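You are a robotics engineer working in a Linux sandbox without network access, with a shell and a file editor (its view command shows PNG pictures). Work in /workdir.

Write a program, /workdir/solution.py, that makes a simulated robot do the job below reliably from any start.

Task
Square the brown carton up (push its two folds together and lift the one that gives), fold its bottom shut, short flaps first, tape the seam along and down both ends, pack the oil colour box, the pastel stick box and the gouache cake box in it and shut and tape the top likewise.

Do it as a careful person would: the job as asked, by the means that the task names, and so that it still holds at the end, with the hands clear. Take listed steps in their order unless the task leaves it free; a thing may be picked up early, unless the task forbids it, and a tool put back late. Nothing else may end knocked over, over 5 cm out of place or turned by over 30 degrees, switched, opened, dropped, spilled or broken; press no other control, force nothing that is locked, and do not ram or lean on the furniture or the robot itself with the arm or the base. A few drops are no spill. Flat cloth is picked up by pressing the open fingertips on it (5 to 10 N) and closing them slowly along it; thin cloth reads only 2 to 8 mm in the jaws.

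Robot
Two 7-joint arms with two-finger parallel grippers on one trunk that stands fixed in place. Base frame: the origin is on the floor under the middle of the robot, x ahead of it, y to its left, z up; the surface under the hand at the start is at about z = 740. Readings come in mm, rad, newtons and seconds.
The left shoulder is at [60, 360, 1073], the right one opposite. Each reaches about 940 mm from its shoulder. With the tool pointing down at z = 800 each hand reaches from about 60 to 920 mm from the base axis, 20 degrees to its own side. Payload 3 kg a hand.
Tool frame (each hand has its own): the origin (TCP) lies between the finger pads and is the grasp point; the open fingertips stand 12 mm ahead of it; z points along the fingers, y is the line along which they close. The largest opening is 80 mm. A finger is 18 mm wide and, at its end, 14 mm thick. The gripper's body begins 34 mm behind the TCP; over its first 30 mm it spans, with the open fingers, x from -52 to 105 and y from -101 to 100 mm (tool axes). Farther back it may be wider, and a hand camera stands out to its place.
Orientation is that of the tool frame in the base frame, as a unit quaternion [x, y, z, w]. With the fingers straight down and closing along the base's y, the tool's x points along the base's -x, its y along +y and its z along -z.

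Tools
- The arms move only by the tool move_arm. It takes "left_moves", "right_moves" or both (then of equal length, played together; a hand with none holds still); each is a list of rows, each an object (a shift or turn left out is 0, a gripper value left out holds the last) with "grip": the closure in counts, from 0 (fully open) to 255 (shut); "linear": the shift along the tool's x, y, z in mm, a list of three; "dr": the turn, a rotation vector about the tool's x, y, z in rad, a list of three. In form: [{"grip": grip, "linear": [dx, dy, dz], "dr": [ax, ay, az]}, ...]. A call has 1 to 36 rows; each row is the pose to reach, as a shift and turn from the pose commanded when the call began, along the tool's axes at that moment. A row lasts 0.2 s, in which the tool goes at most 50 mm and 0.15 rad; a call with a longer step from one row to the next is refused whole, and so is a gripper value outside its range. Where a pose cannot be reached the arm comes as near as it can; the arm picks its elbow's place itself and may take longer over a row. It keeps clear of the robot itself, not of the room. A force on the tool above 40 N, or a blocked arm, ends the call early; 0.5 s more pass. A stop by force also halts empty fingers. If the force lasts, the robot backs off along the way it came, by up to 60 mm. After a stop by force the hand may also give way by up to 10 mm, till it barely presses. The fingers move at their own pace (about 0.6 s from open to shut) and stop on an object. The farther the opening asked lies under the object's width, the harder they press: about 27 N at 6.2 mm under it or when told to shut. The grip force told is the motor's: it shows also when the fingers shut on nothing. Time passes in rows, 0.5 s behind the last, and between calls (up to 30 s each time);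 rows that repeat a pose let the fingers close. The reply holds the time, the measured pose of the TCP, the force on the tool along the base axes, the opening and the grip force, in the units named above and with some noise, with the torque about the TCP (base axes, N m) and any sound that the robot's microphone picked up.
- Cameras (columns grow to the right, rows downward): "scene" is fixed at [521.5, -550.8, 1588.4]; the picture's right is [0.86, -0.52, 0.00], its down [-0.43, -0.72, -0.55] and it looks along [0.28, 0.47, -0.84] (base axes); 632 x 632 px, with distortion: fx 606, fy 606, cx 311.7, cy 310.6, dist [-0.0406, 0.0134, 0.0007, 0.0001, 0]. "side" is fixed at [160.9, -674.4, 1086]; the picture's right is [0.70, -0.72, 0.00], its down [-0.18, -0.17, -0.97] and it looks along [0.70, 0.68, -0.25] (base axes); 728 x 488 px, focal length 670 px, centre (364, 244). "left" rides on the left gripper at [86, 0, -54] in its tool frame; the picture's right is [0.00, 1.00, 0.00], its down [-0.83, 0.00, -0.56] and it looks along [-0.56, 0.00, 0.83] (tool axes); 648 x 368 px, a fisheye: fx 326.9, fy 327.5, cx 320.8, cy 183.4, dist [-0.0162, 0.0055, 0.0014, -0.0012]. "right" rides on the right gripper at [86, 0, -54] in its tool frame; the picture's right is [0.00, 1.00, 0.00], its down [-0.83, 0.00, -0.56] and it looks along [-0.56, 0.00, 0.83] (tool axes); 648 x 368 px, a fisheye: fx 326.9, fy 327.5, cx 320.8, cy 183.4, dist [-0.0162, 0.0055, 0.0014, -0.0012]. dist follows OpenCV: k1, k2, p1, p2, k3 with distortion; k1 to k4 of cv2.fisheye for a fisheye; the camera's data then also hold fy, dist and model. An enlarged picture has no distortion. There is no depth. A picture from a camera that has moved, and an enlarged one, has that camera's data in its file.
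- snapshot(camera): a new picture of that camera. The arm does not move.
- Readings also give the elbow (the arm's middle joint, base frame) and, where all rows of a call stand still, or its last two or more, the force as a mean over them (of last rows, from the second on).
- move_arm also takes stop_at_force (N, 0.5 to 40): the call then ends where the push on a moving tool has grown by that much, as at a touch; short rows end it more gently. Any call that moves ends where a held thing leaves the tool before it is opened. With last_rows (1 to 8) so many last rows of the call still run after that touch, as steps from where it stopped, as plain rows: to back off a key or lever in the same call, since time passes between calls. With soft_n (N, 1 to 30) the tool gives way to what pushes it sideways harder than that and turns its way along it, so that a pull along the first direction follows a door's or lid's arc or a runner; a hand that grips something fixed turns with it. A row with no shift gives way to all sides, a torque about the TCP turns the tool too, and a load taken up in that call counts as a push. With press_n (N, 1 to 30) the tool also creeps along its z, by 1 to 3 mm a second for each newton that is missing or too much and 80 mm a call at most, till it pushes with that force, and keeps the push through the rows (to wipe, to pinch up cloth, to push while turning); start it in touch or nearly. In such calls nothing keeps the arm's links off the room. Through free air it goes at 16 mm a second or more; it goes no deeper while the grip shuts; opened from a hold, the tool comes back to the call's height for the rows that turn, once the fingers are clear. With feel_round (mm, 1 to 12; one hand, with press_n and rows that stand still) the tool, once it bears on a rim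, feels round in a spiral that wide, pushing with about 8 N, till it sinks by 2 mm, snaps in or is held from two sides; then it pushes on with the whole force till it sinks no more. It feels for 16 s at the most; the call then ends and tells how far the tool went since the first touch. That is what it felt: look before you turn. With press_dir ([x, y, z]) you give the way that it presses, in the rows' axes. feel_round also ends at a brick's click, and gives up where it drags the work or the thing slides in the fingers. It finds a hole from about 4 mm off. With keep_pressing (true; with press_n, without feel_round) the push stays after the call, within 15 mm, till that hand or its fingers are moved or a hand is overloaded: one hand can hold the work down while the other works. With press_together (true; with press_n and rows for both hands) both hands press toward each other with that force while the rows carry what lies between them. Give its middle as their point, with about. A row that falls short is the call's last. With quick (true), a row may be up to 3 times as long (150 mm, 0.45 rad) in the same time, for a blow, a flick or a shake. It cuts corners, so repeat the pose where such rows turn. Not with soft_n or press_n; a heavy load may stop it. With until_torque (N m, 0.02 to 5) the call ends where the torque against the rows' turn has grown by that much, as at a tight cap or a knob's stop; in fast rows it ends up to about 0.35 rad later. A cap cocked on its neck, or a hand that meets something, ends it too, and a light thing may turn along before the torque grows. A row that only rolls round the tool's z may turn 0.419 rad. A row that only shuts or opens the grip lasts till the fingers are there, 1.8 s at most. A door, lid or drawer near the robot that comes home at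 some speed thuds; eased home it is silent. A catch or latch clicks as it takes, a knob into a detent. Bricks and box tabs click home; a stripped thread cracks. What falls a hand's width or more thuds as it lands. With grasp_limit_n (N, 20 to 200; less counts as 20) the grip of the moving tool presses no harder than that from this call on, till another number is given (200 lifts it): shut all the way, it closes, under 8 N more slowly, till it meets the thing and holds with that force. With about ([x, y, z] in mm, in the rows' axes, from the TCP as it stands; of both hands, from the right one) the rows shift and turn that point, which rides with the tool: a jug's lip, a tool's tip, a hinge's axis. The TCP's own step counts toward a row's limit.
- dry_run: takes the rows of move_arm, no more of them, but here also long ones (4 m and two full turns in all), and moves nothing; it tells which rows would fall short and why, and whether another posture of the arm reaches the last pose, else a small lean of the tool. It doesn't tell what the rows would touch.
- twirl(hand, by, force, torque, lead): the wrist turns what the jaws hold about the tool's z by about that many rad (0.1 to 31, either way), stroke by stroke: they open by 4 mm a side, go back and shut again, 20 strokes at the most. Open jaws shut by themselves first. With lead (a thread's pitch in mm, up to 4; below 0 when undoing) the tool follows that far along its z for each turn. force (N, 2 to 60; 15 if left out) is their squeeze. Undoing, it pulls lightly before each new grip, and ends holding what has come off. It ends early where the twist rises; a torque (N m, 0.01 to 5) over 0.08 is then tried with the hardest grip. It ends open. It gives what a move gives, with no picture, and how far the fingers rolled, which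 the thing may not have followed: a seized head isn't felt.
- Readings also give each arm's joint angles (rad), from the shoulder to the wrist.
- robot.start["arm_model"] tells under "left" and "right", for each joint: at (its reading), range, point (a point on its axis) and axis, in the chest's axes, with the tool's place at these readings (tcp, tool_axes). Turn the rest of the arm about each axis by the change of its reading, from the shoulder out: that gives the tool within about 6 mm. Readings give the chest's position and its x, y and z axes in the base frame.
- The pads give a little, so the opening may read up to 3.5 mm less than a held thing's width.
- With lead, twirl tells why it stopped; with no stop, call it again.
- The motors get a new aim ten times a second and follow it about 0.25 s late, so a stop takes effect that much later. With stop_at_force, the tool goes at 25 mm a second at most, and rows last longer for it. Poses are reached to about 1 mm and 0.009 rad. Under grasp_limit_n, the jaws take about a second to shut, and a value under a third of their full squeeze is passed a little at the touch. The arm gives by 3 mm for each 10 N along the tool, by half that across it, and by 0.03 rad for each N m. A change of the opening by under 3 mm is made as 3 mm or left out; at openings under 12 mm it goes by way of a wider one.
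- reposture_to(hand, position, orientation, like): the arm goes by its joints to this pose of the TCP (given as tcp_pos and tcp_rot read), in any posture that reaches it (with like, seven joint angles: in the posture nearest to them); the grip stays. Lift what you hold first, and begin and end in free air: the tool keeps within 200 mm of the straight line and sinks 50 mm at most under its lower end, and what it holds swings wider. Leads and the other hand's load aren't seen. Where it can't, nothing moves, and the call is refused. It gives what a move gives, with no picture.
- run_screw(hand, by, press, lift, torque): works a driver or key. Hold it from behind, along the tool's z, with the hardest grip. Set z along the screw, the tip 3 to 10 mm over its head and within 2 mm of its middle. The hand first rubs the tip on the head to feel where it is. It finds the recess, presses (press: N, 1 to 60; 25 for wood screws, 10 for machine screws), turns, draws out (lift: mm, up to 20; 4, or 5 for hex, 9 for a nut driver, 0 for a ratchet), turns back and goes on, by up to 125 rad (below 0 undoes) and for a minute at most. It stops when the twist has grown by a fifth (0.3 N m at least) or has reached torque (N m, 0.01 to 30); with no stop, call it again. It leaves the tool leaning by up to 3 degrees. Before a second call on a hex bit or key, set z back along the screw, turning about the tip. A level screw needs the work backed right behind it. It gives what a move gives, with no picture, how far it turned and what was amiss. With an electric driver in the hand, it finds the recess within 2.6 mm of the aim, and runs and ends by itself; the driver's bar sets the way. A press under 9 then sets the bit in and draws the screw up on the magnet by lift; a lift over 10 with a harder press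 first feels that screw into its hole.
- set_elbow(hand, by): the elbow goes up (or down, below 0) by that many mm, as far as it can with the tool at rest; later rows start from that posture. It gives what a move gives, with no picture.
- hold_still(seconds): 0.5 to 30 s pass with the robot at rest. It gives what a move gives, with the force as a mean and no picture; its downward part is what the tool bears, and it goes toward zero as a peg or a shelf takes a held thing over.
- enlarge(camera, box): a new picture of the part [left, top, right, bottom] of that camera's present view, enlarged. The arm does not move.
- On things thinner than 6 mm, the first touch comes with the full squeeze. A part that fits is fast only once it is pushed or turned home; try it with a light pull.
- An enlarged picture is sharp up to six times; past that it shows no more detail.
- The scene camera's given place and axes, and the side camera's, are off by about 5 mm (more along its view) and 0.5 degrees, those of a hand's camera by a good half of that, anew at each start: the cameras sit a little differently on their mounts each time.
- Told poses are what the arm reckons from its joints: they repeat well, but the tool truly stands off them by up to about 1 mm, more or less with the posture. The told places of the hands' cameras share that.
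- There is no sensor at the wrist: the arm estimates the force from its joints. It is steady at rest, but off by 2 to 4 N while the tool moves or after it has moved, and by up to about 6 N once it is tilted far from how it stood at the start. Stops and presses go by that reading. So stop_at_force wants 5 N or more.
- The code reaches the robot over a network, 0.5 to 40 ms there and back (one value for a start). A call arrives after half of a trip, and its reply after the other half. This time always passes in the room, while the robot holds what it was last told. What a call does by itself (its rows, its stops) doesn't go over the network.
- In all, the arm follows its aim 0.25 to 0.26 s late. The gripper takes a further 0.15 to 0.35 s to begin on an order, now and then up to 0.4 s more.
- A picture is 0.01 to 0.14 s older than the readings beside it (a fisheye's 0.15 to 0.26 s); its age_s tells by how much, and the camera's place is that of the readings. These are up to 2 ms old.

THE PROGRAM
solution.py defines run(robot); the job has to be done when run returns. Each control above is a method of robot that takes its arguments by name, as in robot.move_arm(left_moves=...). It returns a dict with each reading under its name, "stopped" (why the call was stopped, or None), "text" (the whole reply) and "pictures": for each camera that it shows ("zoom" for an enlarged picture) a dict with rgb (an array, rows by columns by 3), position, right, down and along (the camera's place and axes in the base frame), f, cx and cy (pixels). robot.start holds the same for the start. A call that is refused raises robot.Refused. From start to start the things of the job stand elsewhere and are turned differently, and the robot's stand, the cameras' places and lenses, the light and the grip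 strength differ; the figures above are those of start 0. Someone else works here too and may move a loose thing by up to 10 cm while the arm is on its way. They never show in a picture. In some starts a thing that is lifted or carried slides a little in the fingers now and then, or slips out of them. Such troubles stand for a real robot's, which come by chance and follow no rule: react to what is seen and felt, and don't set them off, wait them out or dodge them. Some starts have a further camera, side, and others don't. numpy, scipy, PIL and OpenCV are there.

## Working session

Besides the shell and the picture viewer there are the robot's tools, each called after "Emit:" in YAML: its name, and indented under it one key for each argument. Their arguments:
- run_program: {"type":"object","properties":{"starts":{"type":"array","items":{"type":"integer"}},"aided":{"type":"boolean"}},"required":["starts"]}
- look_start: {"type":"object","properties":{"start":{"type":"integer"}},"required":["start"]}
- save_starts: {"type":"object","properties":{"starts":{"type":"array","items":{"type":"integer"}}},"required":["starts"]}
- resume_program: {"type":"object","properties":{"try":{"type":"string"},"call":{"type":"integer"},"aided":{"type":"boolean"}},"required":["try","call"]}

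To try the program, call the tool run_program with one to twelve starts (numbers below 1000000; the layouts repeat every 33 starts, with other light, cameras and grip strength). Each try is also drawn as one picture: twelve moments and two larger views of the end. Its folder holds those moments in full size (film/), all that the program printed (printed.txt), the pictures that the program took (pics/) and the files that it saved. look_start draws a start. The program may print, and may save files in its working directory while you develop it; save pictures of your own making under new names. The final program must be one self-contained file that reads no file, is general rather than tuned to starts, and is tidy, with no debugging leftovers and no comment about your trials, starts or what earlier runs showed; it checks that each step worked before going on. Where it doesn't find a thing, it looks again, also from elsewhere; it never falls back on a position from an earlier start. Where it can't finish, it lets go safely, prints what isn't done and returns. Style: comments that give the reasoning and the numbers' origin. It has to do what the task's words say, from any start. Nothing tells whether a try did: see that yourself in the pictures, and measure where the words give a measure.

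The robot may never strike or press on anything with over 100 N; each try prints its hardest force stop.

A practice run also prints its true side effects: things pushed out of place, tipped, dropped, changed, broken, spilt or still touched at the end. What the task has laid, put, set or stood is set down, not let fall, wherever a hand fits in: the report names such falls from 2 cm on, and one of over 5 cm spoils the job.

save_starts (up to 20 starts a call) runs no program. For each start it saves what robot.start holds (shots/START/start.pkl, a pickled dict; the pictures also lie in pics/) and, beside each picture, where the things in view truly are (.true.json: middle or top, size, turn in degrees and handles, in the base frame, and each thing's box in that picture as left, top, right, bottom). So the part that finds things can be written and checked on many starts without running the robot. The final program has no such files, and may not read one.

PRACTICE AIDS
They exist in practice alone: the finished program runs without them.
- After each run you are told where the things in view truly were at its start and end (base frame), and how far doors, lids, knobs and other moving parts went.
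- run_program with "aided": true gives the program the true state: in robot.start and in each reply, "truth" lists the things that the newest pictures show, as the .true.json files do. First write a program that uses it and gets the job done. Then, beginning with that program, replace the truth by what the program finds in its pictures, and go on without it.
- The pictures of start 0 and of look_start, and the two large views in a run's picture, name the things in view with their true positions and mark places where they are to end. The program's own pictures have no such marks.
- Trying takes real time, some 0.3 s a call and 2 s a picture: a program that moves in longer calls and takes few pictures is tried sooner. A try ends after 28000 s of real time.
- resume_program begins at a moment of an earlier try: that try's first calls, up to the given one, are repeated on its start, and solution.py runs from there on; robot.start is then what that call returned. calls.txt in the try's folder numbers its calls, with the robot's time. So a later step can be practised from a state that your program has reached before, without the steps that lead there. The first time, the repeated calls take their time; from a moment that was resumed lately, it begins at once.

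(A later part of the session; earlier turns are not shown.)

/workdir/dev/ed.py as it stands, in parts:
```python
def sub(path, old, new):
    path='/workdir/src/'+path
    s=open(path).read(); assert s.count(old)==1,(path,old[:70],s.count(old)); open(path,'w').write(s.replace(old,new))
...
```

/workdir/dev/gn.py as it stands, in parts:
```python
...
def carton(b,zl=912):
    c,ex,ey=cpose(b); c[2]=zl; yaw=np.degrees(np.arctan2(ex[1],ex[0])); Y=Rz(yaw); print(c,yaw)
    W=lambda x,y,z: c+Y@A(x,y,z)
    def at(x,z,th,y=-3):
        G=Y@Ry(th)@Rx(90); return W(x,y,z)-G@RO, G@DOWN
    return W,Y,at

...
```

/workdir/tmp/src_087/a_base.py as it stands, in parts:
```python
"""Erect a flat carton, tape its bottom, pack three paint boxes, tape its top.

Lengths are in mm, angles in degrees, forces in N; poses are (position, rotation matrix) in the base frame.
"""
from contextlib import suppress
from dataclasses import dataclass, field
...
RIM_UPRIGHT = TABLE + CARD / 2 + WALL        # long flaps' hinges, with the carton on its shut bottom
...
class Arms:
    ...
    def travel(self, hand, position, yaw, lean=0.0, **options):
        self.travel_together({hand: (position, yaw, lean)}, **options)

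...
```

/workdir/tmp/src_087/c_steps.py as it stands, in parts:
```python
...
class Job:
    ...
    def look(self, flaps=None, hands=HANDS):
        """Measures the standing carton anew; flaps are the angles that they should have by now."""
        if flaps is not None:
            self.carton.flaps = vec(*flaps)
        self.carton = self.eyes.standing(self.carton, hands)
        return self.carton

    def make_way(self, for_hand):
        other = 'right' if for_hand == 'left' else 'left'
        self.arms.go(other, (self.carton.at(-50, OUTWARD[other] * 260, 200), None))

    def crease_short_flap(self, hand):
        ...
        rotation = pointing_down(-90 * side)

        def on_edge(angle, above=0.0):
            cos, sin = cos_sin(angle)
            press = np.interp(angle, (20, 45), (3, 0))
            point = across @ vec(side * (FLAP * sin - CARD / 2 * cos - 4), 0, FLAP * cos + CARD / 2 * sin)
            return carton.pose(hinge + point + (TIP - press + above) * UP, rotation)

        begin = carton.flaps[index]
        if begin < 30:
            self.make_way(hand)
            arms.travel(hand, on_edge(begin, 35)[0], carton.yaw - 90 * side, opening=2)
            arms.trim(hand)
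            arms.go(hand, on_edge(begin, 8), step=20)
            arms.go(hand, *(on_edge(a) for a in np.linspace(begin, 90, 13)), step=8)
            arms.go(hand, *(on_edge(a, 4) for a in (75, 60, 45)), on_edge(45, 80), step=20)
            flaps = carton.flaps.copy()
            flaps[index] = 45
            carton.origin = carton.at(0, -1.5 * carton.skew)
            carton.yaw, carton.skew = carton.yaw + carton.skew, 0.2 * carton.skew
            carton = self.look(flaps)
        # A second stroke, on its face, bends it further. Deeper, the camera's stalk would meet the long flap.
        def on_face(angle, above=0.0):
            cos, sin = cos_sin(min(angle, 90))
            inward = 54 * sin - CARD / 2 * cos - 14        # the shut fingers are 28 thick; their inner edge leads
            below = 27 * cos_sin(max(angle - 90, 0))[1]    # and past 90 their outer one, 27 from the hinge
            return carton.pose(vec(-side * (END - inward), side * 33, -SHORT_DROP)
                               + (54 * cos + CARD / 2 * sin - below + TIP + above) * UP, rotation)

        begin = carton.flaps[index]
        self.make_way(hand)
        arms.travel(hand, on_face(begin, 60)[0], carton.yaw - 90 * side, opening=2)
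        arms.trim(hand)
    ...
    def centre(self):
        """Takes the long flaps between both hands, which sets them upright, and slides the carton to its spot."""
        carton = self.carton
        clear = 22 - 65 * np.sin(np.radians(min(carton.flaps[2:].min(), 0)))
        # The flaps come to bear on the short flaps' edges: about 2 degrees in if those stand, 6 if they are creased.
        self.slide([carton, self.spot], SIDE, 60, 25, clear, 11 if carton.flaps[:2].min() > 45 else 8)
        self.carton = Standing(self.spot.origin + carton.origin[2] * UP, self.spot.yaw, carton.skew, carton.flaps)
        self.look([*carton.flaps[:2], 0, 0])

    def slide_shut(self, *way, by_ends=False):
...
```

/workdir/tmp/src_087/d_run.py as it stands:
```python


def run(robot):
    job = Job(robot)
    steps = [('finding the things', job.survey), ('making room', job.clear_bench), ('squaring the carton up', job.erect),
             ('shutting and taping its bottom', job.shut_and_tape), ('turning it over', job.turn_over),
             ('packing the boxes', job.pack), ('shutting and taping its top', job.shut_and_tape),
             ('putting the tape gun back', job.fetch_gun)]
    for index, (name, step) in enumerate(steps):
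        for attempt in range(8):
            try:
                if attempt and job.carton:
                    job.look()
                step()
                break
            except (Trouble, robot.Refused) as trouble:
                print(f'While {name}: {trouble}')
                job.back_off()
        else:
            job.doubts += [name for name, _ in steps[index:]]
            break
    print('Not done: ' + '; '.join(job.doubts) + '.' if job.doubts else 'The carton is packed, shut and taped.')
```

```bash
cd /workdir; cat > tmp/e1.py <<'E'
exec(open('/workdir/dev/ed.py').read())
sub(C,"""        self.look([*carton.flaps[:2], 0, 0])
""","""        rest = -3.7 if carton.origin[2] == RIM_UPRIGHT else 0.5       # they spring back to this, give or take a degree
        off = self.look([*carton.flaps[:2], rest, rest]).flaps[2:] - rest
        self.carton.flaps[2:] -= 0.7 * off * (np.abs(off) < 7)        # seen from above, their lean is less sure than that
""")
sub(C,"""            carton = self.look(flaps)
        # A second stroke, on its face, bends it further. Deeper, the camera's stalk would meet the long flap.
        def on_face(angle, above=0.0):""","""            carton = self.look(flaps)

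        def on_face(angle, above=0.0):""")
sub(C,"""        begin = carton.flaps[index]
        self.make_way(hand)
        arms.travel(hand, on_face(begin, 60)[0]""","""        # A second stroke, on its face, bends it further. Deeper, the camera's stalk would meet the long flap.
        begin = carton.flaps[index]
        self.make_way(hand)
        arms.travel(hand, on_face(begin, 60)[0]""")
E
python3 tmp/e1.py; grep -n "rest = -3.7" -B3 -A3 src/c_steps.py; cat src/b_sight.py
```

```text
467-        # The flaps come to bear on the short flaps' edges: about 2 degrees in if those stand, 6 if they are creased.
468-        self.slide([carton, self.spot], SIDE, 60, 25, clear, 11 if carton.flaps[:2].min() > 45 else 8)
469-        self.carton = Standing(self.spot.origin + carton.origin[2] * UP, self.spot.yaw, carton.skew, carton.flaps)
470:        rest = -3.7 if carton.origin[2] == RIM_UPRIGHT else 0.5       # they spring back to this, give or take a degree
471-        off = self.look([*carton.flaps[:2], rest, rest]).flaps[2:] - rest
472-        self.carton.flaps[2:] -= 0.7 * off * (np.abs(off) < 7)        # seen from above, their lean is less sure than that
473-


# ---------------------------------------------------------------- pictures

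# Colours are (log R/G, log G/B), which light and shade leave as they are; the values are measured in white light.
BENCH_COLOUR = vec(0.13, 0.21)
HUES = {'blue': vec(-0.75, -0.6), 'red': vec(1.1, 0.22), 'green': vec(-0.7, 0.4), 'orange': vec(0.54, 1.27),
        'rim': vec(0.7, 0.65)}
BOX_HUES = dict(zip(BOXES, ('blue', 'red', 'green')))


@dataclass
class Camera:
    """What has been learnt about a hand's camera."""
    mount: np.ndarray = field(default_factory=lambda: np.zeros(6))    # its true shift and turn, in its own axes
    cast: np.ndarray = field(default_factory=lambda: np.zeros(2))     # its colour cast


class View:
    """One picture of a hand's camera."""

    def __init__(self, picture, opening, camera):
        self.picture, self.camera = picture, camera
        self.position = np.array(picture['position'], float)
        self.axes = np.column_stack([picture[axis] for axis in ('right', 'down', 'along')])
        log = np.log(cv2.GaussianBlur(picture['rgb'].astype(np.float32), (0, 0), 0.8) + 4)
        self.light, self.colour = log.mean(axis=2), -np.diff(log, axis=2)
        layers = np.dstack([self.light, self.colour])
        self.slopes = [cv2.Sobel(layers, -1, dx, 1 - dx, scale=1 / 8) for dx in (1, 0)]
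        # The fingers stand in the picture's lowest quarter, 1.4 pixels to either side for each mm of the opening.
        v, u = np.indices(self.light.shape)
        u, v = u - picture['cx'], v - picture['cy']
        self.clear = (((v < 78) | (np.abs(u) < 1.4 * opening - 8)) & (np.hypot(u, v) < 330)).astype(np.float32)
        self.clear[:2] = self.clear[-2:] = self.clear[:, :2] = self.clear[:, -2:] = 0

    def project(self, points, mount=None):
        mount, lens = self.camera.mount if mount is None else mount, self.picture
        p = ((points - self.position) @ self.axes - mount[:3]) @ Rotation.from_rotvec(np.radians(mount[3:])).as_matrix()
        radius = np.hypot(p[..., 0], p[..., 1]) + 1e-9
        angle = np.arctan2(radius, p[..., 2])
        scale = angle * np.polyval([*lens['dist'][3::-1], 1], angle ** 2) / radius
        return p[..., :2] * scale[..., None] * (lens['f'], lens['fy']) + (lens['cx'], lens['cy'])

    @staticmethod
    def sample(image, pixels):
        return cv2.remap(image, pixels.astype(np.float32), None, cv2.INTER_LINEAR)

    def likeness(self, kind):
        """From 0 to 1, how much each pixel looks like card, like a white label, or like one of the hues."""
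        colour = self.colour - self.camera.cast
        red, yellow = colour[..., 0], colour[..., 1]
        if kind == 'card':            # the two add up to 0.34 on the bench, to 0.67 on card and to more in its shade
            score = np.minimum((red + yellow - 0.42) / 0.14, np.minimum(red - 0.1, yellow - 0.6 * red) / 0.08)
        elif kind == 'white':
            score = np.minimum(0.26 - np.abs(red) - np.abs(yellow), self.light - np.median(self.light) - 0.1) / 0.1
        else:
            hue = unit(HUES[kind])
            least = max(BENCH_COLOUR @ hue, 0) * 1.5      # the bench and the card are warm themselves
            score = (colour @ hue - 1.5 * np.abs(colour @ (-hue[1], hue[0])) - least) / 0.25
        return np.clip(score, 0, 1).astype(np.float32)


class Plan:
    """A map of a level plane, to which all views add what they see of it."""
    CELL = 3.0

    def __init__(self, views, centre, reach):
        x, y = np.meshgrid(*(c + np.arange(-r, r, self.CELL) for c, r in zip(centre, reach)), indexing='ij')
        self.points = np.dstack([x, y, np.full_like(x, centre[2])])
        self.views = [(view, view.project(self.points)) for view in views]

    def layer(self, kind):
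        seen = sum(view.sample(view.clear, pixels) for view, pixels in self.views)
        return sum(view.sample(view.likeness(kind) * view.clear, pixels) for view, pixels in self.views) / np.maximum(seen, 1)

    def match(self, pattern, size, period):
        """Slides and turns a pattern over the map: its best Place and score.

        pattern(x, y) lists (kind, weight, region); the score adds up each kind's mean over its region by the weights.
        """
        cells = np.arange(-int(size / self.CELL), int(size / self.CELL) + 1) * self.CELL
        x, y = np.meshgrid(cells, cells, indexing='ij')
        layers = {kind: self.layer(kind) for kind, _, _ in pattern(x, y)}
        best = (None, -np.inf)
        for yaw in np.arange(-period / 2, period / 2, 5.0):
            cos, sin = cos_sin(yaw)
            kernels = dict.fromkeys(layers, 0)
            for kind, weight, region in pattern(cos * x + sin * y, cos * y - sin * x):
                kernels[kind] += weight * region / region.sum()
            score = sum(cv2.filter2D(layers[kind], -1, kernels[kind], borderType=cv2.BORDER_CONSTANT) for kind in layers)
            cell = np.unravel_index(np.argmax(score), score.shape)
            if score[cell] > best[1]:
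                best = (Place(self.points[cell], yaw), score[cell])
        return best


def within(x, y, length, width):
    return (np.abs(x) < length / 2) & (np.abs(y) < width / 2)


# ---------------------------------------------------------------- shapes, and fitting them to pictures

@dataclass
class Shape:
    edges: np.ndarray                                                       # pairs of points
    faces: np.ndarray = field(default_factory=lambda: np.zeros((0, 4, 3)))  # parallelograms that hide what is behind

    def __add__(self, other):
        return Shape(np.concatenate([self.edges, other.edges]), np.concatenate([self.faces, other.faces]))

    def moved(self, origin, rotation):
        return Shape(origin + self.edges @ rotation.T, origin + self.faces @ rotation.T)

    def points(self, count):
        """That many points along each edge."""
        k = (np.arange(count)[:, None] + 0.5) / count
        return self.edges[:, None, 0] * (1 - k) + self.edges[:, None, 1] * k

    def hides(self, points, eye):
        corner, u, v = self.faces[:, 0], self.faces[:, 1] - self.faces[:, 0], self.faces[:, 3] - self.faces[:, 0]
        to_face = np.linalg.inv(np.stack([u, v, np.cross(u, v) / np.linalg.norm(np.cross(u, v), axis=1)[:, None]], 2))
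        start = np.einsum('fij,fj->fi', to_face, eye - corner)
        rays = np.einsum('fij,...j->...fi', to_face, points - eye)
        crosses = start[:, 2] * (start + rays)[..., 2] < -0.5 * np.abs(start[:, 2])      # and ends 0.5 mm behind it
        hit = start[:, :2] - rays[..., :2] * (start[:, 2] / np.where(crosses, rays[..., 2], 1))[..., None]
        return (crosses & (np.abs(hit - 0.5) < 0.5).all(axis=-1)).any(axis=-1)


def sides(polygons):
    polygons = np.asarray(polygons, float)
    return np.stack([polygons, np.roll(polygons, -1, axis=-2)], axis=-2).reshape(-1, 2, 3)


def rectangle(length, width):
    return vec((1, 1, 0), (-1, 1, 0), (-1, -1, 0), (1, -1, 0)) * vec(length, width, 0) / 2


def carton_shape(skew, upper, lower):
    """Both faces of the walls and flaps, in the axes of Standing; the flaps' angles are in its order."""
    along, across = vec(LENGTH / 2, 0, 0), rot('z', skew) @ vec(0, WIDTH / 2, 0)
    faces = []
    for middle, half, drop, top, bottom in zip((-along, along, -across, across), (across, across, along, along),
                                               (SHORT_DROP, SHORT_DROP, 0, 0), upper, lower):
        out = unit(vec(half[1], -half[0], 0))
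        out *= np.sign(out @ middle)
        middle, slotted = middle + out * CARD / 2, half - 3 * unit(half)
        panels = [(middle - drop * UP, (2 * drop - WALL) * UP, half)]
        for hinge, way, (cos, sin) in ((-drop, UP, cos_sin(top)), (drop - WALL, -UP, cos_sin(bottom))):
            panels.append((middle + hinge * UP, FLAP * (cos * way - sin * out), slotted))
        for hinge, reach, side in panels:
            corners = vec(hinge - side, hinge + side, hinge + side + reach, hinge - side + reach)
            normal = unit(np.cross(side, reach)) * CARD / 2
            faces += [corners + normal, corners - normal]
    return Shape(sides(faces), np.array(faces))


def standing_shape(values, rim):
    """The carton on end, from x, y, yaw, skew and the four upper flaps' angles."""
    lower = np.full(4, 90 if rim == RIM_UPRIGHT else 0)
    return carton_shape(values[3], values[4:8], lower).moved(vec(*values[:2], rim), rot('z', values[2]))


def sleeve_shape(values):
    """The carton on a long wall, from that wall's x, y and yaw and the angle to which it is open, 2 when flat."""
    cos, sin = cos_sin(values[3])
    shape = carton_shape(90 - values[3], np.zeros(4), np.zeros(4))
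    shape = shape.moved(vec(WALL / 2, -WIDTH / 2 * cos, CARD + WIDTH / 2 * sin), np.roll(np.eye(3), 1, axis=0))
    return shape.moved(vec(*values[:2], TABLE), rot('z', values[2]))


def block(length, width, height):
    """A cuboid whose top lies about the origin."""
    top = rectangle(length, width)
    walls = np.concatenate([sides(top), sides(top)[:, ::-1] - height * UP], axis=1)
    return Shape(np.concatenate([walls[:, :2], walls[:, 1:3], walls[:, 2:]]), np.concatenate([[top], walls]))


def box_shape(values, name, floor=TABLE):
    """A box and the label on it, which leaves a border of about 7."""
    length, width, height = BOXES[name]
    shape = block(length, width, height) + Shape(sides(rectangle(0.89 * length, 0.78 * width)))
    return shape.moved(vec(*values[:2], floor + height), rot('z', values[2]))


def gun_shape(values):
    """The outer and inner rim of the roll, and the handle."""
    shape = Shape(sides([disc(GUN_ROLL, radius, GUN_ROLL[2]) for radius in (54, 38.5)]))
    shape += block(126, 21, 36).moved(vec(-90, GUN_GRIP[1], 18), np.eye(3))
    return shape.moved(vec(*values[:2], GUN_LEVEL), rot('z', values[2]))


def disc(centre, radius, *levels):
    ring = np.column_stack([*cos_sin(np.arange(0, 360, 30)), np.zeros(12)]) * 1.023      # its chords' mean radius is 1
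    return np.vstack([centre * vec(1, 1, 0) + radius * ring + z * UP for z in levels])


GUN_PARTS = {'handle': block(126, 22, 36).moved(vec(-90, GUN_GRIP[1], 18), np.eye(3)).edges.reshape(-1, 3),
             'roller': disc(GUN_ROLLER, ROLLER_RADIUS, -25, 25), 'roll': disc(GUN_ROLL, 54, -25, 25),
             'upper hub': disc(GUN_ROLL, 38, 25), 'lower hub': disc(GUN_ROLL, 38, -25),
             'plate': vec((-45, -32, -29), (-45, 19, -29), (45, 19, -29), (150, -45, -29), (140, -62, -29))}
# How it can come to rest, as (roll, pitch): on its plate, plate up, on roller and handle, and upside down on the roll
# of tape, with the handle on the bench, propped up by something, or in the air.
GUN_RESTS = [(0, 0), (180, 0), (90, -7), (-90, -22), (-90, 10), (-90, 50)]


def gun_on_bench(roll, turn):
    """The origin of the gun when it touches the bench, turned so and with the middle of its roll over that point."""
    origin = vec(*roll[:2], 0) - turn @ (GUN_ROLL * vec(1, 1, 0))
    return vec(*origin[:2], TABLE - (np.vstack(list(GUN_PARTS.values())) @ turn[2]).min())


PIECES = 5       # each edge is looked for in so many pieces


def edge_profiles(view, shape, reach):
    """For each piece of an edge that is in sight: which it is, its normal and its length in the picture, and how
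    plain an edge (0 to 1) the picture has there at each whole offset along that normal, out to `reach` pixels."""
    pixels = view.project(shape.points(PIECES * 4)).reshape(-1, 4, 2)
    run = pixels[:, 3] - pixels[:, 0]
    length = np.linalg.norm(run, axis=1) + 1e-9
    seen = (view.sample(view.clear, pixels).min(axis=1) > 0.99) & (length > 1)
    seen[seen] = ~shape.hides(shape.points(PIECES).reshape(-1, 3)[seen], view.position)
    pieces = np.flatnonzero(seen)
    if not len(pieces):
        return pieces, np.zeros((0, 2)), np.zeros(0), np.zeros((0, 2 * reach + 1))
    normals = run[seen, ::-1] * (-1, 1) / length[seen, None]
    probes = pixels[seen][:, None] + np.arange(-reach, reach + 1)[:, None, None] * normals[:, None, None]
    along_u, along_v = (view.sample(slope, probes.reshape(len(pieces), -1, 2)).reshape(len(pieces), -1, 4, 3).mean(axis=2)
                        for slope in view.slopes)
    slope = np.linalg.norm(along_u * normals[:, :1, None] + along_v * normals[:, 1:, None], axis=2)
    return pieces, normals, length[seen], slope ** 2 / (slope ** 2 + 0.04 ** 2)     # grain makes about 0.01 a pixel


def support(views, shape, reach=1):
    """How well, from 0 to 1, the pictures bear out the shape's edges."""
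    profiles = [edge_profiles(view, shape, reach)[2:] for view in views]
    return sum(length @ plain.max(axis=1) for length, plain in profiles) / (sum(length.sum() for length, _ in profiles) + 50)


def fit(views, make_shape, start, slack, reaches=(10, 7, 5, 3, 3, 2), cameras=()):
    """Moves a shape's edges onto the pictures' (Gauss-Newton, with a narrowing search for each piece's edge).

    slack is how far each value may be off at the start. The mounts of the given cameras are fitted along with them.
    """
    count = len(start)
    start = np.concatenate([start, *(camera.mount for camera in cameras)])
    slack = np.concatenate([slack, *([2.5, 2.5, 4, 0.3, 0.3, 0.3] for _ in cameras)])
    values, nudges = start.copy(), 0.05 * np.eye(len(start))
    mounts = {id(camera): slice(count + 6 * i, count + 6 * i + 6) for i, camera in enumerate(cameras)}
    for reach in reaches:
        shape = make_shape(values[:count])
        middles = [make_shape((values + nudge)[:count]).points(PIECES).reshape(-1, 3) if nudge[:count].any()
                   else shape.points(PIECES).reshape(-1, 3) for nudge in (0 * values, *nudges)]
        rows = []
        for view in views:
            pieces, normals, length, plain = edge_profiles(view, shape, reach + 1)
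            before, middle, after = plain[:, :-2], plain[:, 1:-1], plain[:, 2:]
            offsets = np.arange(-reach, reach + 1)
            peaks = middle * (middle > before) * (middle >= after) * np.exp(-(offsets / reach) ** 2)
            best = np.arange(len(pieces)), peaks.argmax(axis=1)
            offset = offsets[best[1]] + (after - before)[best] / (2 * (2 * middle - before - after)[best].clip(1e-6))
            mount = mounts.get(id(view.camera))
            pixels = [view.project(points[pieces], None if mount is None else (values + nudge)[mount])
                      for points, nudge in zip(middles, (0 * values, *nudges))]
            slopes = np.einsum('vpi,pi->pv', np.array(pixels[1:]) - pixels[0], normals) / 0.05
            rows.append((slopes, offset.clip(-reach, reach), peaks[best] * np.minimum(length / 20, 1)))
        slopes, offset, weight = (np.concatenate(part) for part in zip(*rows))
        step = 0 * values
        for width in (reach, reach / 2, reach / 3, reach / 3):
            weighted = slopes.T * weight / (1 + ((offset - slopes @ step) / width) ** 2) ** 2
            step = np.linalg.solve(weighted @ slopes + np.diag(slack ** -2.0),
                                   weighted @ offset + (start - values) / slack ** 2)
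        values = values + step
        for camera in cameras:
            camera.mount = values[mounts[id(camera)]]
    return values[:count]


def descend(misfit, start, steps, tries):
    """The values near the start with the least misfit, which is counted in pixels."""
    simplex = np.vstack([start, start + np.diag(steps)])
    return minimize(misfit, start, method='Nelder-Mead',
                    options={'initial_simplex': simplex, 'xatol': 1.0, 'fatol': 20.0, 'maxfev': tries}).x


def match_outline(views, make_shape, start, steps):
    """Moves a shape until it covers most of what looks like card, and least else. It works from far off."""
    maps = [cv2.resize((view.likeness('card') - 0.5) * view.clear, None, fx=0.5, fy=0.5, interpolation=cv2.INTER_AREA)
            for view in views]

    def misfit(values):
        borders = Shape(sides(make_shape(values).faces[::2])).points(4).reshape(-1, 16, 3)
        total = 0.0
        for view, card in zip(views, maps):
            covered = np.zeros(card.shape, np.uint8)
            for border in view.project(borders):
                cv2.fillPoly(covered, [np.int32(border * 8)], 1, shift=4)
            total -= card[covered > 0].sum()
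        return total

    return descend(misfit, start, steps, 200)


def as_values(place):
    return vec(*place.origin[:2], place.yaw)


def as_place(values, height):
    return Place(vec(*values[:2], height), values[2])


# ---------------------------------------------------------------- finding the things

def learn_cast(views):
    """The commonest colour on the bench's plane is the bench's."""
    plan = Plan(views, vec(720, -50, TABLE), (170, 600))
    colours = np.concatenate([view.sample(view.colour, pixels)[view.sample(view.clear, pixels) > 0.99]
                              for view, pixels in plan.views])
    colour = np.percentile(colours, 30, axis=0)
    for _ in range(5):
        colour = np.median(colours[np.abs(colours - colour).max(axis=1) < 0.06], axis=0)
    return colour - BENCH_COLOUR


def find_rims(views):
    """The x of the bench's front edge and the y of its left end, from its orange edge band."""
    plan = Plan(views, vec(650, 100, TABLE), (300, 600))
    rim, x, y = plan.layer('rim'), plan.points[:, 0, 0], plan.points[0, :, 1]
    front = x[np.argmax(rim[:, y < 200].mean(axis=1))]
    left = y[np.argmax(rim[x > front + 20].mean(axis=0) * (y > 150))]
    return front, left


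def find_box(views, name, centre, reach, floor=TABLE):
    """A white label in a border of the box's colour."""
    (length, width, height), hue = BOXES[name], BOX_HUES[name]

    def pattern(x, y):
        label = within(x, y, length - 14, width - 14)
        return [(hue, 1, within(x, y, length, width) & ~label), (hue, -0.7, label), ('white', 0.5, label)]

    place, score = Plan(views, vec(*centre[:2], floor + height), reach).match(pattern, 70, 180)
    if score < 0.4:
        return None
    values = fit(views, lambda v: box_shape(v, name, floor), as_values(place), vec(4, 4, 4), (5, 4, 3, 2))
    return as_place(values, floor + height)


def find_gun(views, centre, reach):
    """An orange roll on a red hub, with a red handle beside it."""
    def pattern(x, y):
        radius = np.hypot(x, y)
        return [('orange', 0.4, (radius > 40) & (radius < 54)), ('red', 0.3, radius < 37),
                ('red', 0.3, within(x + GUN_ROLL[0] + 90, y + GUN_ROLL[1] - GUN_GRIP[1], 120, 22))]

    roll, score = Plan(views, vec(*centre[:2], GUN_LEVEL + 20), reach).match(pattern, 190, 360)
    if score < 0.65:
        return None
    start = as_values(Place(roll.at(*-GUN_ROLL), roll.yaw))
    return as_place(fit(views, gun_shape, start, vec(6, 6, 5), (8, 6, 4, 3, 2)), GUN_LEVEL)


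def spot_gun(views, centre, reach):
    """Roughly where the roll of a fallen gun is and which way the gun points, by each view, the plainest first."""
    def pattern(x, y):
        return [('orange', 0.4, np.hypot(x, y) < 60), ('red', 0.3, np.hypot(x, y) < 40),
                ('red', 0.8, within(x + 130, y, 100, 30)), ('red', -0.4, within(x + 130, y, 100, 110))]

    found = [Plan([view], vec(*centre[:2], GUN_LEVEL + 10), reach).match(pattern, 190, 360) for view in views]
    return [place for place, _ in sorted(found, key=lambda result: -result[1])]


def find_fallen_gun(views, guesses):
    """Paints the gun into the pictures in each way that it can rest, and keeps what covers most red and orange.

    The result is the Place of its roll, its turn within that, and the share of the painting that the pictures bear out.
    """
    even = 0.3        # the share from which painting pays: glare may take the colour from half of the gun
    maps = [(np.dstack([np.full_like(view.clear, even), view.likeness('red'), view.likeness('orange')]) - even)
            * view.clear[..., None] for view in views]

    def resting(values, roll):
        return rot('y', values[3] if abs(roll) == 90 else 0) @ rot('x', roll)

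    def cover(values, roll):
        turn = rot('z', values[2]) @ resting(values, roll)
        origin = gun_on_bench(values, turn)
        total = area = 0.0
        for view, colours in zip(views, maps):
            layers = [('handle', 1), ('roller', 2), ('roll', 2)]
            layers += [('upper hub', 1)] if (view.position - origin) @ turn[:, 2] > 0 else [('lower hub', 1), ('plate', 0)]
            canvas = np.zeros(view.clear.shape, np.uint8)
            for part, colour in layers:
                pixels = view.project(origin + GUN_PARTS[part] @ turn.T)
                cv2.fillConvexPoly(canvas, cv2.convexHull(np.int32(pixels * 16)), colour, shift=4)
            rows, columns = np.nonzero(canvas)
            total += colours[rows, columns, canvas[rows, columns]].sum()
            area += view.clear[rows, columns].sum()
        return total, area

    def improve(values, roll, steps):
        values = descend(lambda v: -cover(v, roll)[0], values, steps, 120)
        return cover(values, roll), values, roll

    rough = [improve(np.r_[as_values(guess), pitch], roll, vec(25, 25, 12, 3)) for guess in guesses for roll, pitch in GUN_RESTS]
    rough.sort(key=lambda result: result[0])
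    (total, area), values, roll = max((improve(values, roll, vec(-8, -8, -5, 8)) for _, values, roll in rough[-4:]),
                                      key=lambda result: result[0])
    return as_place(values, TABLE), resting(values, roll), (total + even * area) / (area + 500)


def find_flat(views):
    """The flat carton, as the values of sleeve_shape. The slots between its flaps tell which way round it lies."""
    def pattern(x, y):
        inside = within(x, y, *FLAT_SIZE)
        return [('card', 1, inside), ('card', -0.5, within(x, y, FLAT_SIZE[0] + 40, FLAT_SIZE[1] + 40) & ~inside)]

    place, score = Plan(views, vec(720, -120, TABLE + 9), (380, 540)).match(pattern, 250, 180)
    if score < 0.55:
        return None
    ways = [Place(place.origin, place.yaw + turn) for turn in (0, 180)]
    fits = [fit(views, sleeve_shape, vec(*way.at(0, WIDTH / 2)[:2], wrap(way.yaw), 2), vec(8, 8, 4, 0.05)) for way in ways]
    return min(fits, key=lambda values: slot_brightness(views, values))


def slot_brightness(views, values):
    wall = as_place(values, TABLE + 11)
    slots = np.array([[wall.at(x, LENGTH / 2 - WIDTH + y) for y in np.arange(-6, 6.5)] for x in (-110, -90, -70, 70, 90, 110)])
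    total = 0.0
    for view in views:
        pixels = view.project(slots)
        light = view.sample(view.light, pixels)[view.sample(view.clear, pixels).min(axis=1) > 0.99]
        total += (light.min(axis=1) - light.max(axis=1)).sum()
    return total


def find_sleeve(views, guess):
    """The opened carton on its long wall, as the values of sleeve_shape."""
    starts = [guess] + [match_outline(views, sleeve_shape, vec(*guess[:3], angle), vec(20, 20, 8, 10)) for angle in (5, 35, 70)]
    fits = [fit(views, sleeve_shape, start, vec(10, 10, 5, 6)) for start in starts]
    return max(fits, key=lambda values: support(views, sleeve_shape(values)))


def find_shut(views, guess):
    """The carton on end with its upper flaps down, and its support; none if the dark inside shows between them."""
    def shape(values):
        return standing_shape(np.r_[values, 0, 90, 90, 90, 90], guess.origin[2])

    starts = as_values(guess), match_outline(views, shape, as_values(guess), vec(20, 20, 8))
    values = max((fit(views, shape, start, vec(10, 10, 5)) for start in starts), key=lambda v: support(views, shape(v)))
    carton = Standing(vec(*values[:2], guess.origin[2]), values[2], 0.0, np.full(4, 90.0))
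    spots = np.array([[carton.at(x, y, CARD / 2) for x in (0, 10, 20)] for y in (-55, -45, -35, 35, 45, 55)])
    even = all(np.ptp(np.median(view.sample(view.light, view.project(spots)), axis=1)) < 0.4 for view in views)
    return carton, even * support(views, shape(values))


def find_standing(views, guess):
    """The carton on end, and its support."""
    rim, flaps = guess.origin[2], np.array(guess.flaps, float)
    if flaps.min() == 90:
        carton, score = find_shut(views, guess)
        if score:
            return carton, score
        flaps = vec(60, 60, 45, 45)       # as they spring back

    def shape(values):
        return standing_shape(values, rim)

    def settle(start):
        values = fit(views, shape, np.r_[start, flaps], vec(10, 10, 5, 5, 2, 2, 2, 2), (10, 7, 5))
        for index in (6, 7, 4, 5):        # a flap may stand anywhere, so it is swung through its whole range
            tries = [np.where(np.arange(8) == index, angle, values) for angle in np.arange(-44, 90, 4.0)]
            values = max(tries, key=lambda v: support(views, shape(v), 2) - 3e-4 * abs(v[index] - flaps[index - 4]))
        values = fit(views, shape, values, vec(5, 5, 3, 3, 4, 4, 4, 4), (6, 4, 3, 2))
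        return values, support(views, shape(values))

    start = np.r_[as_values(guess), guess.skew]
    rough = match_outline(views, lambda v: shape(np.r_[v, flaps]), start, vec(20, 20, 8, 8))
    values, score = max(map(settle, (start, rough)), key=lambda result: result[1])
    return Standing(vec(*values[:2], rim), values[2], values[3], values[4:]), score


def shows_tape(view, carton, stations):
    """For each (x, z) on the shut carton's middle line, whether it is redder than the card beside it.

    Tape adds 0.07 to log R/G where it glares and 0.25 where it does not.
    """
    across = rot('z', carton.skew)[:, 1]
    points = np.array([[carton.at(*(vec(x, 0, z) + y * across)) for y in (-12, -7, 7, 12, -52, -42, 42, 52)]
                       for x, z in stations])
    pixels = view.project(points)
    red = view.sample(view.colour, pixels)[..., 0]
    return (red[:, :4].mean(axis=1) - np.median(red[:, 4:], axis=1) > 0.045) & (view.sample(view.clear, pixels).min(axis=1) > 0.99)


def calibrate(views, flat, gun, boxes):
    """Fits the cameras' mounts so that all views agree on the things, whose sizes are known."""
    def scene(values):
        shape = sleeve_shape(np.r_[values[:3], 2]) + gun_shape(values[3:6])
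        for name, box in zip(boxes, values[6:].reshape(-1, 3)):
            shape += box_shape(box, name)
        return shape

    start = np.concatenate([flat[:3], *map(as_values, (gun, *boxes.values()))])
    cameras = list({id(view.camera): view.camera for view in views}.values())
    fit(views, scene, start, np.full(len(start), 5.0), (6, 5, 4, 3, 3, 2, 2), cameras)
```

```bash
cd /workdir; cat > tmp/e2.py <<'E'
exec(open('/workdir/dev/ed.py').read())
sub(A,'''"""Erect a flat carton, tape its bottom, pack three paint boxes, tape its top.

''','''"""Erect a flat carton, tape its bottom, pack three paint boxes, tape its top.

Arms moves the hands. Eyes finds the things by fitting their known shapes to the pictures of the hands' cameras.
Job holds the steps: each goes on from what it sees, so after a mishap it is simply called again.
''')
E
python3 tmp/e2.py; cat > dev/final <<'E'
#!/bin/bash
cd /workdir/src; cat a_base.py b_sight.py b_eyes.py c_steps.py d_run.py > ../solution.py
E
chmod +x dev/final; dev/final; python3 -m pyflakes solution.py 2>&1 | head; awk 'length>125{print FILENAME":"FNR": "length}' solution.py; wc solution.py; cat dev/mock.py | head -70; cat dev/m
```

```text
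python3.13: No module named pyflakes
solution.py:359: 126
solution.py:690: 129
solution.py:713: 127
solution.py:724: 128
solution.py:778: 131
solution.py:860: 126
solution.py:1192: 126
solution.py:1262: 127
solution.py:1362: 126
solution.py:1442: 127
 1851 12446 99775 solution.py
# mock.py RUN : plays solution.py against a kinematic stub that hands out RUN's pictures (catches Python errors only)
import sys,os,glob,pickle,numpy as np,shutil
from scipy.spatial.transform import Rotation as Ro
run=sys.argv[1]; shutil.rmtree('/workdir/tmp/mock',ignore_errors=True); os.makedirs('/workdir/tmp/mock'); os.chdir('/workdir/tmp/mock')
ns={}; exec(compile(open('/workdir/solution.py').read(),'solution.py','exec'),ns)
pics=[(p,o['truth']) for f in sorted(glob.glob(f'/workdir/runs/{run}/obs/*.pkl')) for o in [pickle.load(open(f,'rb'))] for p in o['pics']]
REACH={}
class R:
    class Refused(Exception): pass
    def __init__(s):
        s.p={'left':np.array([570.,208,978]),'right':np.array([540.,-200,1077])}; s.r={h:np.diag([-1.,1,-1]) for h in s.p}; s.o={h:80. for h in s.p}; s.t=0; s.k=0; s.start=s.reply(); s.calls=0
    def reply(s):
        d=dict(t=s.t,stopped=None,text='heard: rip, snap')
        for h,sd in (('left',1),('right',-1)):
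            v=s.p[h]-ns['SHOULDER'][h]; q7=sd*((np.degrees(np.arctan2(s.r[h][1,1],s.r[h][0,1]))-90-np.degrees(np.arctan2(v[1],v[0]))))
            d.update({h+'_tcp_pos':s.p[h].tolist(),h+'_tcp_rot':Ro.from_matrix(s.r[h]).as_quat().tolist(),h+'_contact_force':[0,0,0],h+'_moment':[0,0,0],h+'_opening':s.o[h],h+'_grasp_force':int(os.environ.get('G',22)),h+'_joint angles':[0,0,0,2,0,1,np.radians((q7+225)%360-225)]})
        return d
    def move_arm(s,**a):
        s.calls+=1
        for h in s.p:
            rows=a.get(h+'_moves')
            if not rows: continue
            assert len(rows)<=36
            l=np.array([[0,0,0]]+[r.get('linear',[0,0,0]) for r in rows]); q=Ro.from_rotvec([[0,0,0]]+[r.get('dr',[0,0,0]) for r in rows])
            assert np.linalg.norm(np.diff(l,axis=0),axis=1).max()<=50 and (q[:-1].inv()*q[1:]).magnitude().max()<=.15
            f=sys._getframe(1)
            while f.f_back and not isinstance(f.f_locals.get('self'),(ns['Job'],ns['Eyes'])): f=f.f_back
            for li,qi in zip(l[1:],q[1:].as_matrix()):
                z=(s.r[h]@qi)[:,2]; w=s.p[h]+s.r[h]@li-210*z-ns['SHOULDER'][h]; al=w@z; st=np.hypot(al,np.sqrt(w@w-al*al)-88)
                key=(h,f.f_code.co_name,f.f_lineno,f.f_back.f_code.co_name); REACH[key]=max(REACH.get(key,0),st)
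            s.p[h]=s.p[h]+s.r[h]@l[-1]; s.r[h]=s.r[h]@q[-1].as_matrix(); s.t+=.2*len(rows)/sum(k.endswith('moves') for k in a)
            if 'grip' in rows[-1]:
                g=rows[-1]['grip']; s.o[h]=80*(1-g/255) if g<255 else (s.o[h]-21 if h=='left' else 3 if 47<s.o[h]<55 else 22)
        s.t+=.5; return s.reply()
    def hold_still(s,seconds): s.t+=seconds; return s.reply()
    def reposture_to(s,hand,position,orientation,like=None): s.p[hand]=np.array(position); s.r[hand]=Ro.from_quat(orientation).as_matrix(); return s.reply()
    def snapshot(s,camera):
        c=s.p[camera]+s.r[camera]@[86,0,-54]
        i=min((i for i,(p,_) in enumerate(pics) if p['hand']==camera),key=lambda i: np.linalg.norm(pics[i][0]['position']-c)+60*np.linalg.norm(pics[i][0]['right']-s.r[camera][:,1])+(i-s.k)*(12 if i>s.k else -40)+30*(i==s.k))
        s.k=i; return dict(pictures={camera:pics[i][0]},truth=list(pics[i][1].values()))
Eyes,Place=ns['Eyes'],ns['Place']; seen={}
def ideal(kind,f):
    f0=getattr(Eyes,kind)
    def g(self,*a):
        seen[kind]=seen.get(kind,0)+1
        if seen[kind]<3:
            try: f0(self,*a)
            except ns['Trouble'] as e: print('(mock)',kind,e)
        return f(*a)
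    setattr(Eyes,kind,g)
def fallen(g,*a):
    n=seen['fallen_gun']%6; RS=[ns['rot']('y',p)@ns['rot']('x',r) for r,p in ns['GUN_RESTS']]; V=ns['vec']
    return [(Place(HOME[0].at(*ns['GUN_ROLL']),HOME[0].yaw),RS[0]),(Place(V(930,-69,740),-143),RS[0]),(Place(V(930,-69,740),-143),RS[2]),(Place(V(700,-400,740),-150),RS[1]),(Place(V(700,-400,740),20),RS[1]),(Place(V(700,-400,740),20),RS[4])][n]
HOME=[]
for k,f in dict(fallen_gun=fallen,box=lambda n,g,*a:g,gun=lambda g,*a:(HOME.append(g),g)[1],flat=lambda g,*a:g,standing=lambda g,*a:g,lying=lambda g,*a:(g,70),taped=lambda *a:(True,True,seen['taped']%2==0),packed=lambda n,c,fl,*a:Place(np.r_[c.origin[:2],fl+ns['BOXES'][n][2]],c.yaw+90)).items(): ideal(k,f)
if 'E' in os.environ:
    sv0=Eyes.survey; e=int(os.environ['E'])
    def sv(self):
        a=list(sv0(self)); a[0]=e; a[3]=Place(ns['vec'](e+204,int(os.environ.get('GY',-616)),769),10); return a
    Eyes.survey=sv
DX=int(os.environ.get('DX',0)); st0=Eyes.standing; job=[]; in0=ns['Job'].survey
ns['Job'].survey=lambda self:(job.append(self),in0(self))[1]
def st(self,g,*a):
    g=st0(self,g,*a); return ns['Standing'](ns['vec'](job[0].spot.origin[0]+DX,*g.origin[1:]),g.yaw,g.skew,g.flaps) if DX else g
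Eyes.standing=st
r=R(); ns['run'](r); print(*[f'{k} {v:.0f}' for k,v in sorted(REACH.items(),key=lambda kv:-kv[1]) if v>700][:12],sep='\n'); print('mock ended t',round(r.t),'calls',r.calls)
#!/bin/bash
# m [stop stage] [experiment file] : aided build
cd /workdir/src; cat a_base.py b_sight.py b_eyes.py c_steps.py d_run.py z_dev.py y_run.py ${2:+../$2} | sed "s/^STOP = None/STOP = '${1:-}'/" > ../solution.py; python3 -m py_compile ../solution.py
```

```bash
cd /workdir; awk 'length>120{print FNR": "$0}' solution.py | wc -l;  awk 'length>124{print FNR": "$0}' solution.py; cat > dev/unused.py <<'E'
import ast,sys,re
src=open('/workdir/solution.py').read(); t=ast.parse(src)
for f in ast.walk(t):
    if isinstance(f,ast.FunctionDef):
        st={n.id for n in ast.walk(f) if isinstance(n,ast.Name) and isinstance(n.ctx,ast.Store)}|{a.arg for a in f.args.args}
        ld={n.id for n in ast.walk(f) if isinstance(n,ast.Name) and isinstance(n.ctx,ast.Load)}
        u=st-ld-{'_','self'}
        if u: print(f.name,u)
        if len(re.findall(r'\b'+f.name+r'\b',src))<2: print('unused def',f.name)
for n in t.body:
    if isinstance(n,ast.Assign):
        for x in ast.walk(n.targets[0]):
            if isinstance(x,ast.Name) and len(re.findall(r'\b'+x.id+r'\b',src))<2: print('unused const',x.id)
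E
python3 dev/unused.py
```

```text
32
359:         return sum(view.sample(view.likeness(kind) * view.clear, pixels) for view, pixels in self.views) / np.maximum(seen, 1)
522:     return sum(length @ plain.max(axis=1) for length, plain in profiles) / (sum(length.sum() for length, _ in profiles) + 50)
690:     rough = [improve(np.r_[as_values(guess), pitch], roll, vec(25, 25, 12, 3)) for guess in guesses for roll, pitch in GUN_RESTS]
713:     slots = np.array([[wall.at(x, LENGTH / 2 - WIDTH + y) for y in np.arange(-6, 6.5)] for x in (-110, -90, -70, 70, 90, 110)])
724:     starts = [guess] + [match_outline(views, sleeve_shape, vec(*guess[:3], angle), vec(20, 20, 8, 10)) for angle in (5, 35, 70)]
778:     return (red[:, :4].mean(axis=1) - np.median(red[:, 4:], axis=1) > 0.045) & (view.sample(view.clear, pixels).min(axis=1) > 0.99)
860:                 self.arms.travel('right', ray.at(np.clip(np.linalg.norm(way) - 130 + shift, 400, 740), 80 * side + shift, 20),
1192:         arms.go('right', on_top(goal, 2, -5), on_top(goal, 15, 0), on_top(goal, 30, 0), on_top(goal, 30, 60), step=15, turn=5)
1262:                 (vec(foot[0] + 15, -20, 1015), pointing_down(90)), (foot + 35 * UP, pointing_down(place.yaw)), step=35, turn=6)
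1362:             corner = vec(0, OUTWARD[hand] * (half + CARD / 2 + out), self.carton.origin[2] - place.origin[2] + height + above)
1442:             arms.go(hand, *(on_edge(hand, a, 0) for a in (78, 68, 58)), on_edge(hand, 45, -4), on_edge(hand, 35, -15), step=10)
unused def __add__
return_gun {'rotation'}
```

```bash
cd /workdir; awk 'length>120 && length<=124{print FNR": "$0}' solution.py
```

```text
375:             score = sum(cv2.filter2D(layers[kind], -1, kernels[kind], borderType=cv2.BORDER_CONSTANT) for kind in layers)
513:     along_u, along_v = (view.sample(slope, probes.reshape(len(pieces), -1, 2)).reshape(len(pieces), -1, 4, 3).mean(axis=2)
676:             layers += [('upper hub', 1)] if (view.position - origin) @ turn[:, 2] > 0 else [('lower hub', 1), ('plate', 0)]
707:     fits = [fit(views, sleeve_shape, vec(*way.at(0, WIDTH / 2)[:2], wrap(way.yaw), 2), vec(8, 8, 4, 0.05)) for way in ways]
814:             arms.travel_together({hand: (vec(x + shift, -90 + OUTWARD[hand] * y, z + abs(shift)), OUTWARD[hand] * yaw, 0)
977:             with suppress(Trouble):       # straight up if it can: flaps that rise with the fingers would go along sideways
1015:         """Shuts the left hand to just under a box's width, which is gentler on the paints than any limit on the force."""
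1109:                 # The finger goes on its middle if it can, else as near to its nearest corner as the finger's width lets it.
1242:         """Takes the lying sleeve by its upper bottom flap and stands it bottom up, with the seam away from the robot."""
1372:         stations = [Place(a.origin + (b.origin - a.origin) * k, a.yaw + (b.yaw - a.yaw) * k) for a, b in zip(way, way[1:])
1387:         self.carton.flaps[2:] -= 0.7 * off * (np.abs(off) < 7)        # seen from above, their lean is less sure than that
1394:         self.carton = Standing(vec(*goal.origin[:2], carton.origin[2]), goal.yaw - 90 * by_ends, carton.skew, carton.flaps)
1401:         if not -20 < ahead < min(20, 685 - spot.origin[0]) or abs(slant) > 25:       # farther, its far end is out of reach
1463:         """Presses both long flaps flat at the near end, a fingertip on each, with the hand leaning out of the gun's way."""
1471:         arms.travel('left', at_height(FLAP * cos + 50)[0], carton.yaw, -30, opening=max(2 * (SIDE - FLAP * sin) + 24, 46))
1489:         reverse = 180 * (abs(yaw - azimuth - 45) > 140)       # where the last joint ends, the hand goes the other way round
1494:         pitch = 0 if ahead > 30 else 15       # this keeps the hand off the bench; at the nose it would take it out of reach
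1536:             part = GUN_BUTT if is_flat else max((GUN_BUTT, GUN_ROLLER, middle + 35 * turn[2]), key=lambda p: turn[2] @ p)
1642:             """Presses until the push is felt to be right, in case the gun sits in the fingers otherwise than thought."""
1672:             arms.go('right', *(gun_at(begin, 30, pitch, y) for pitch, y in np.linspace((45, -135), (90, -3), 8)), step=25)
1834:     steps = [('finding the things', job.survey), ('making room', job.clear_bench), ('squaring the carton up', job.erect),
```

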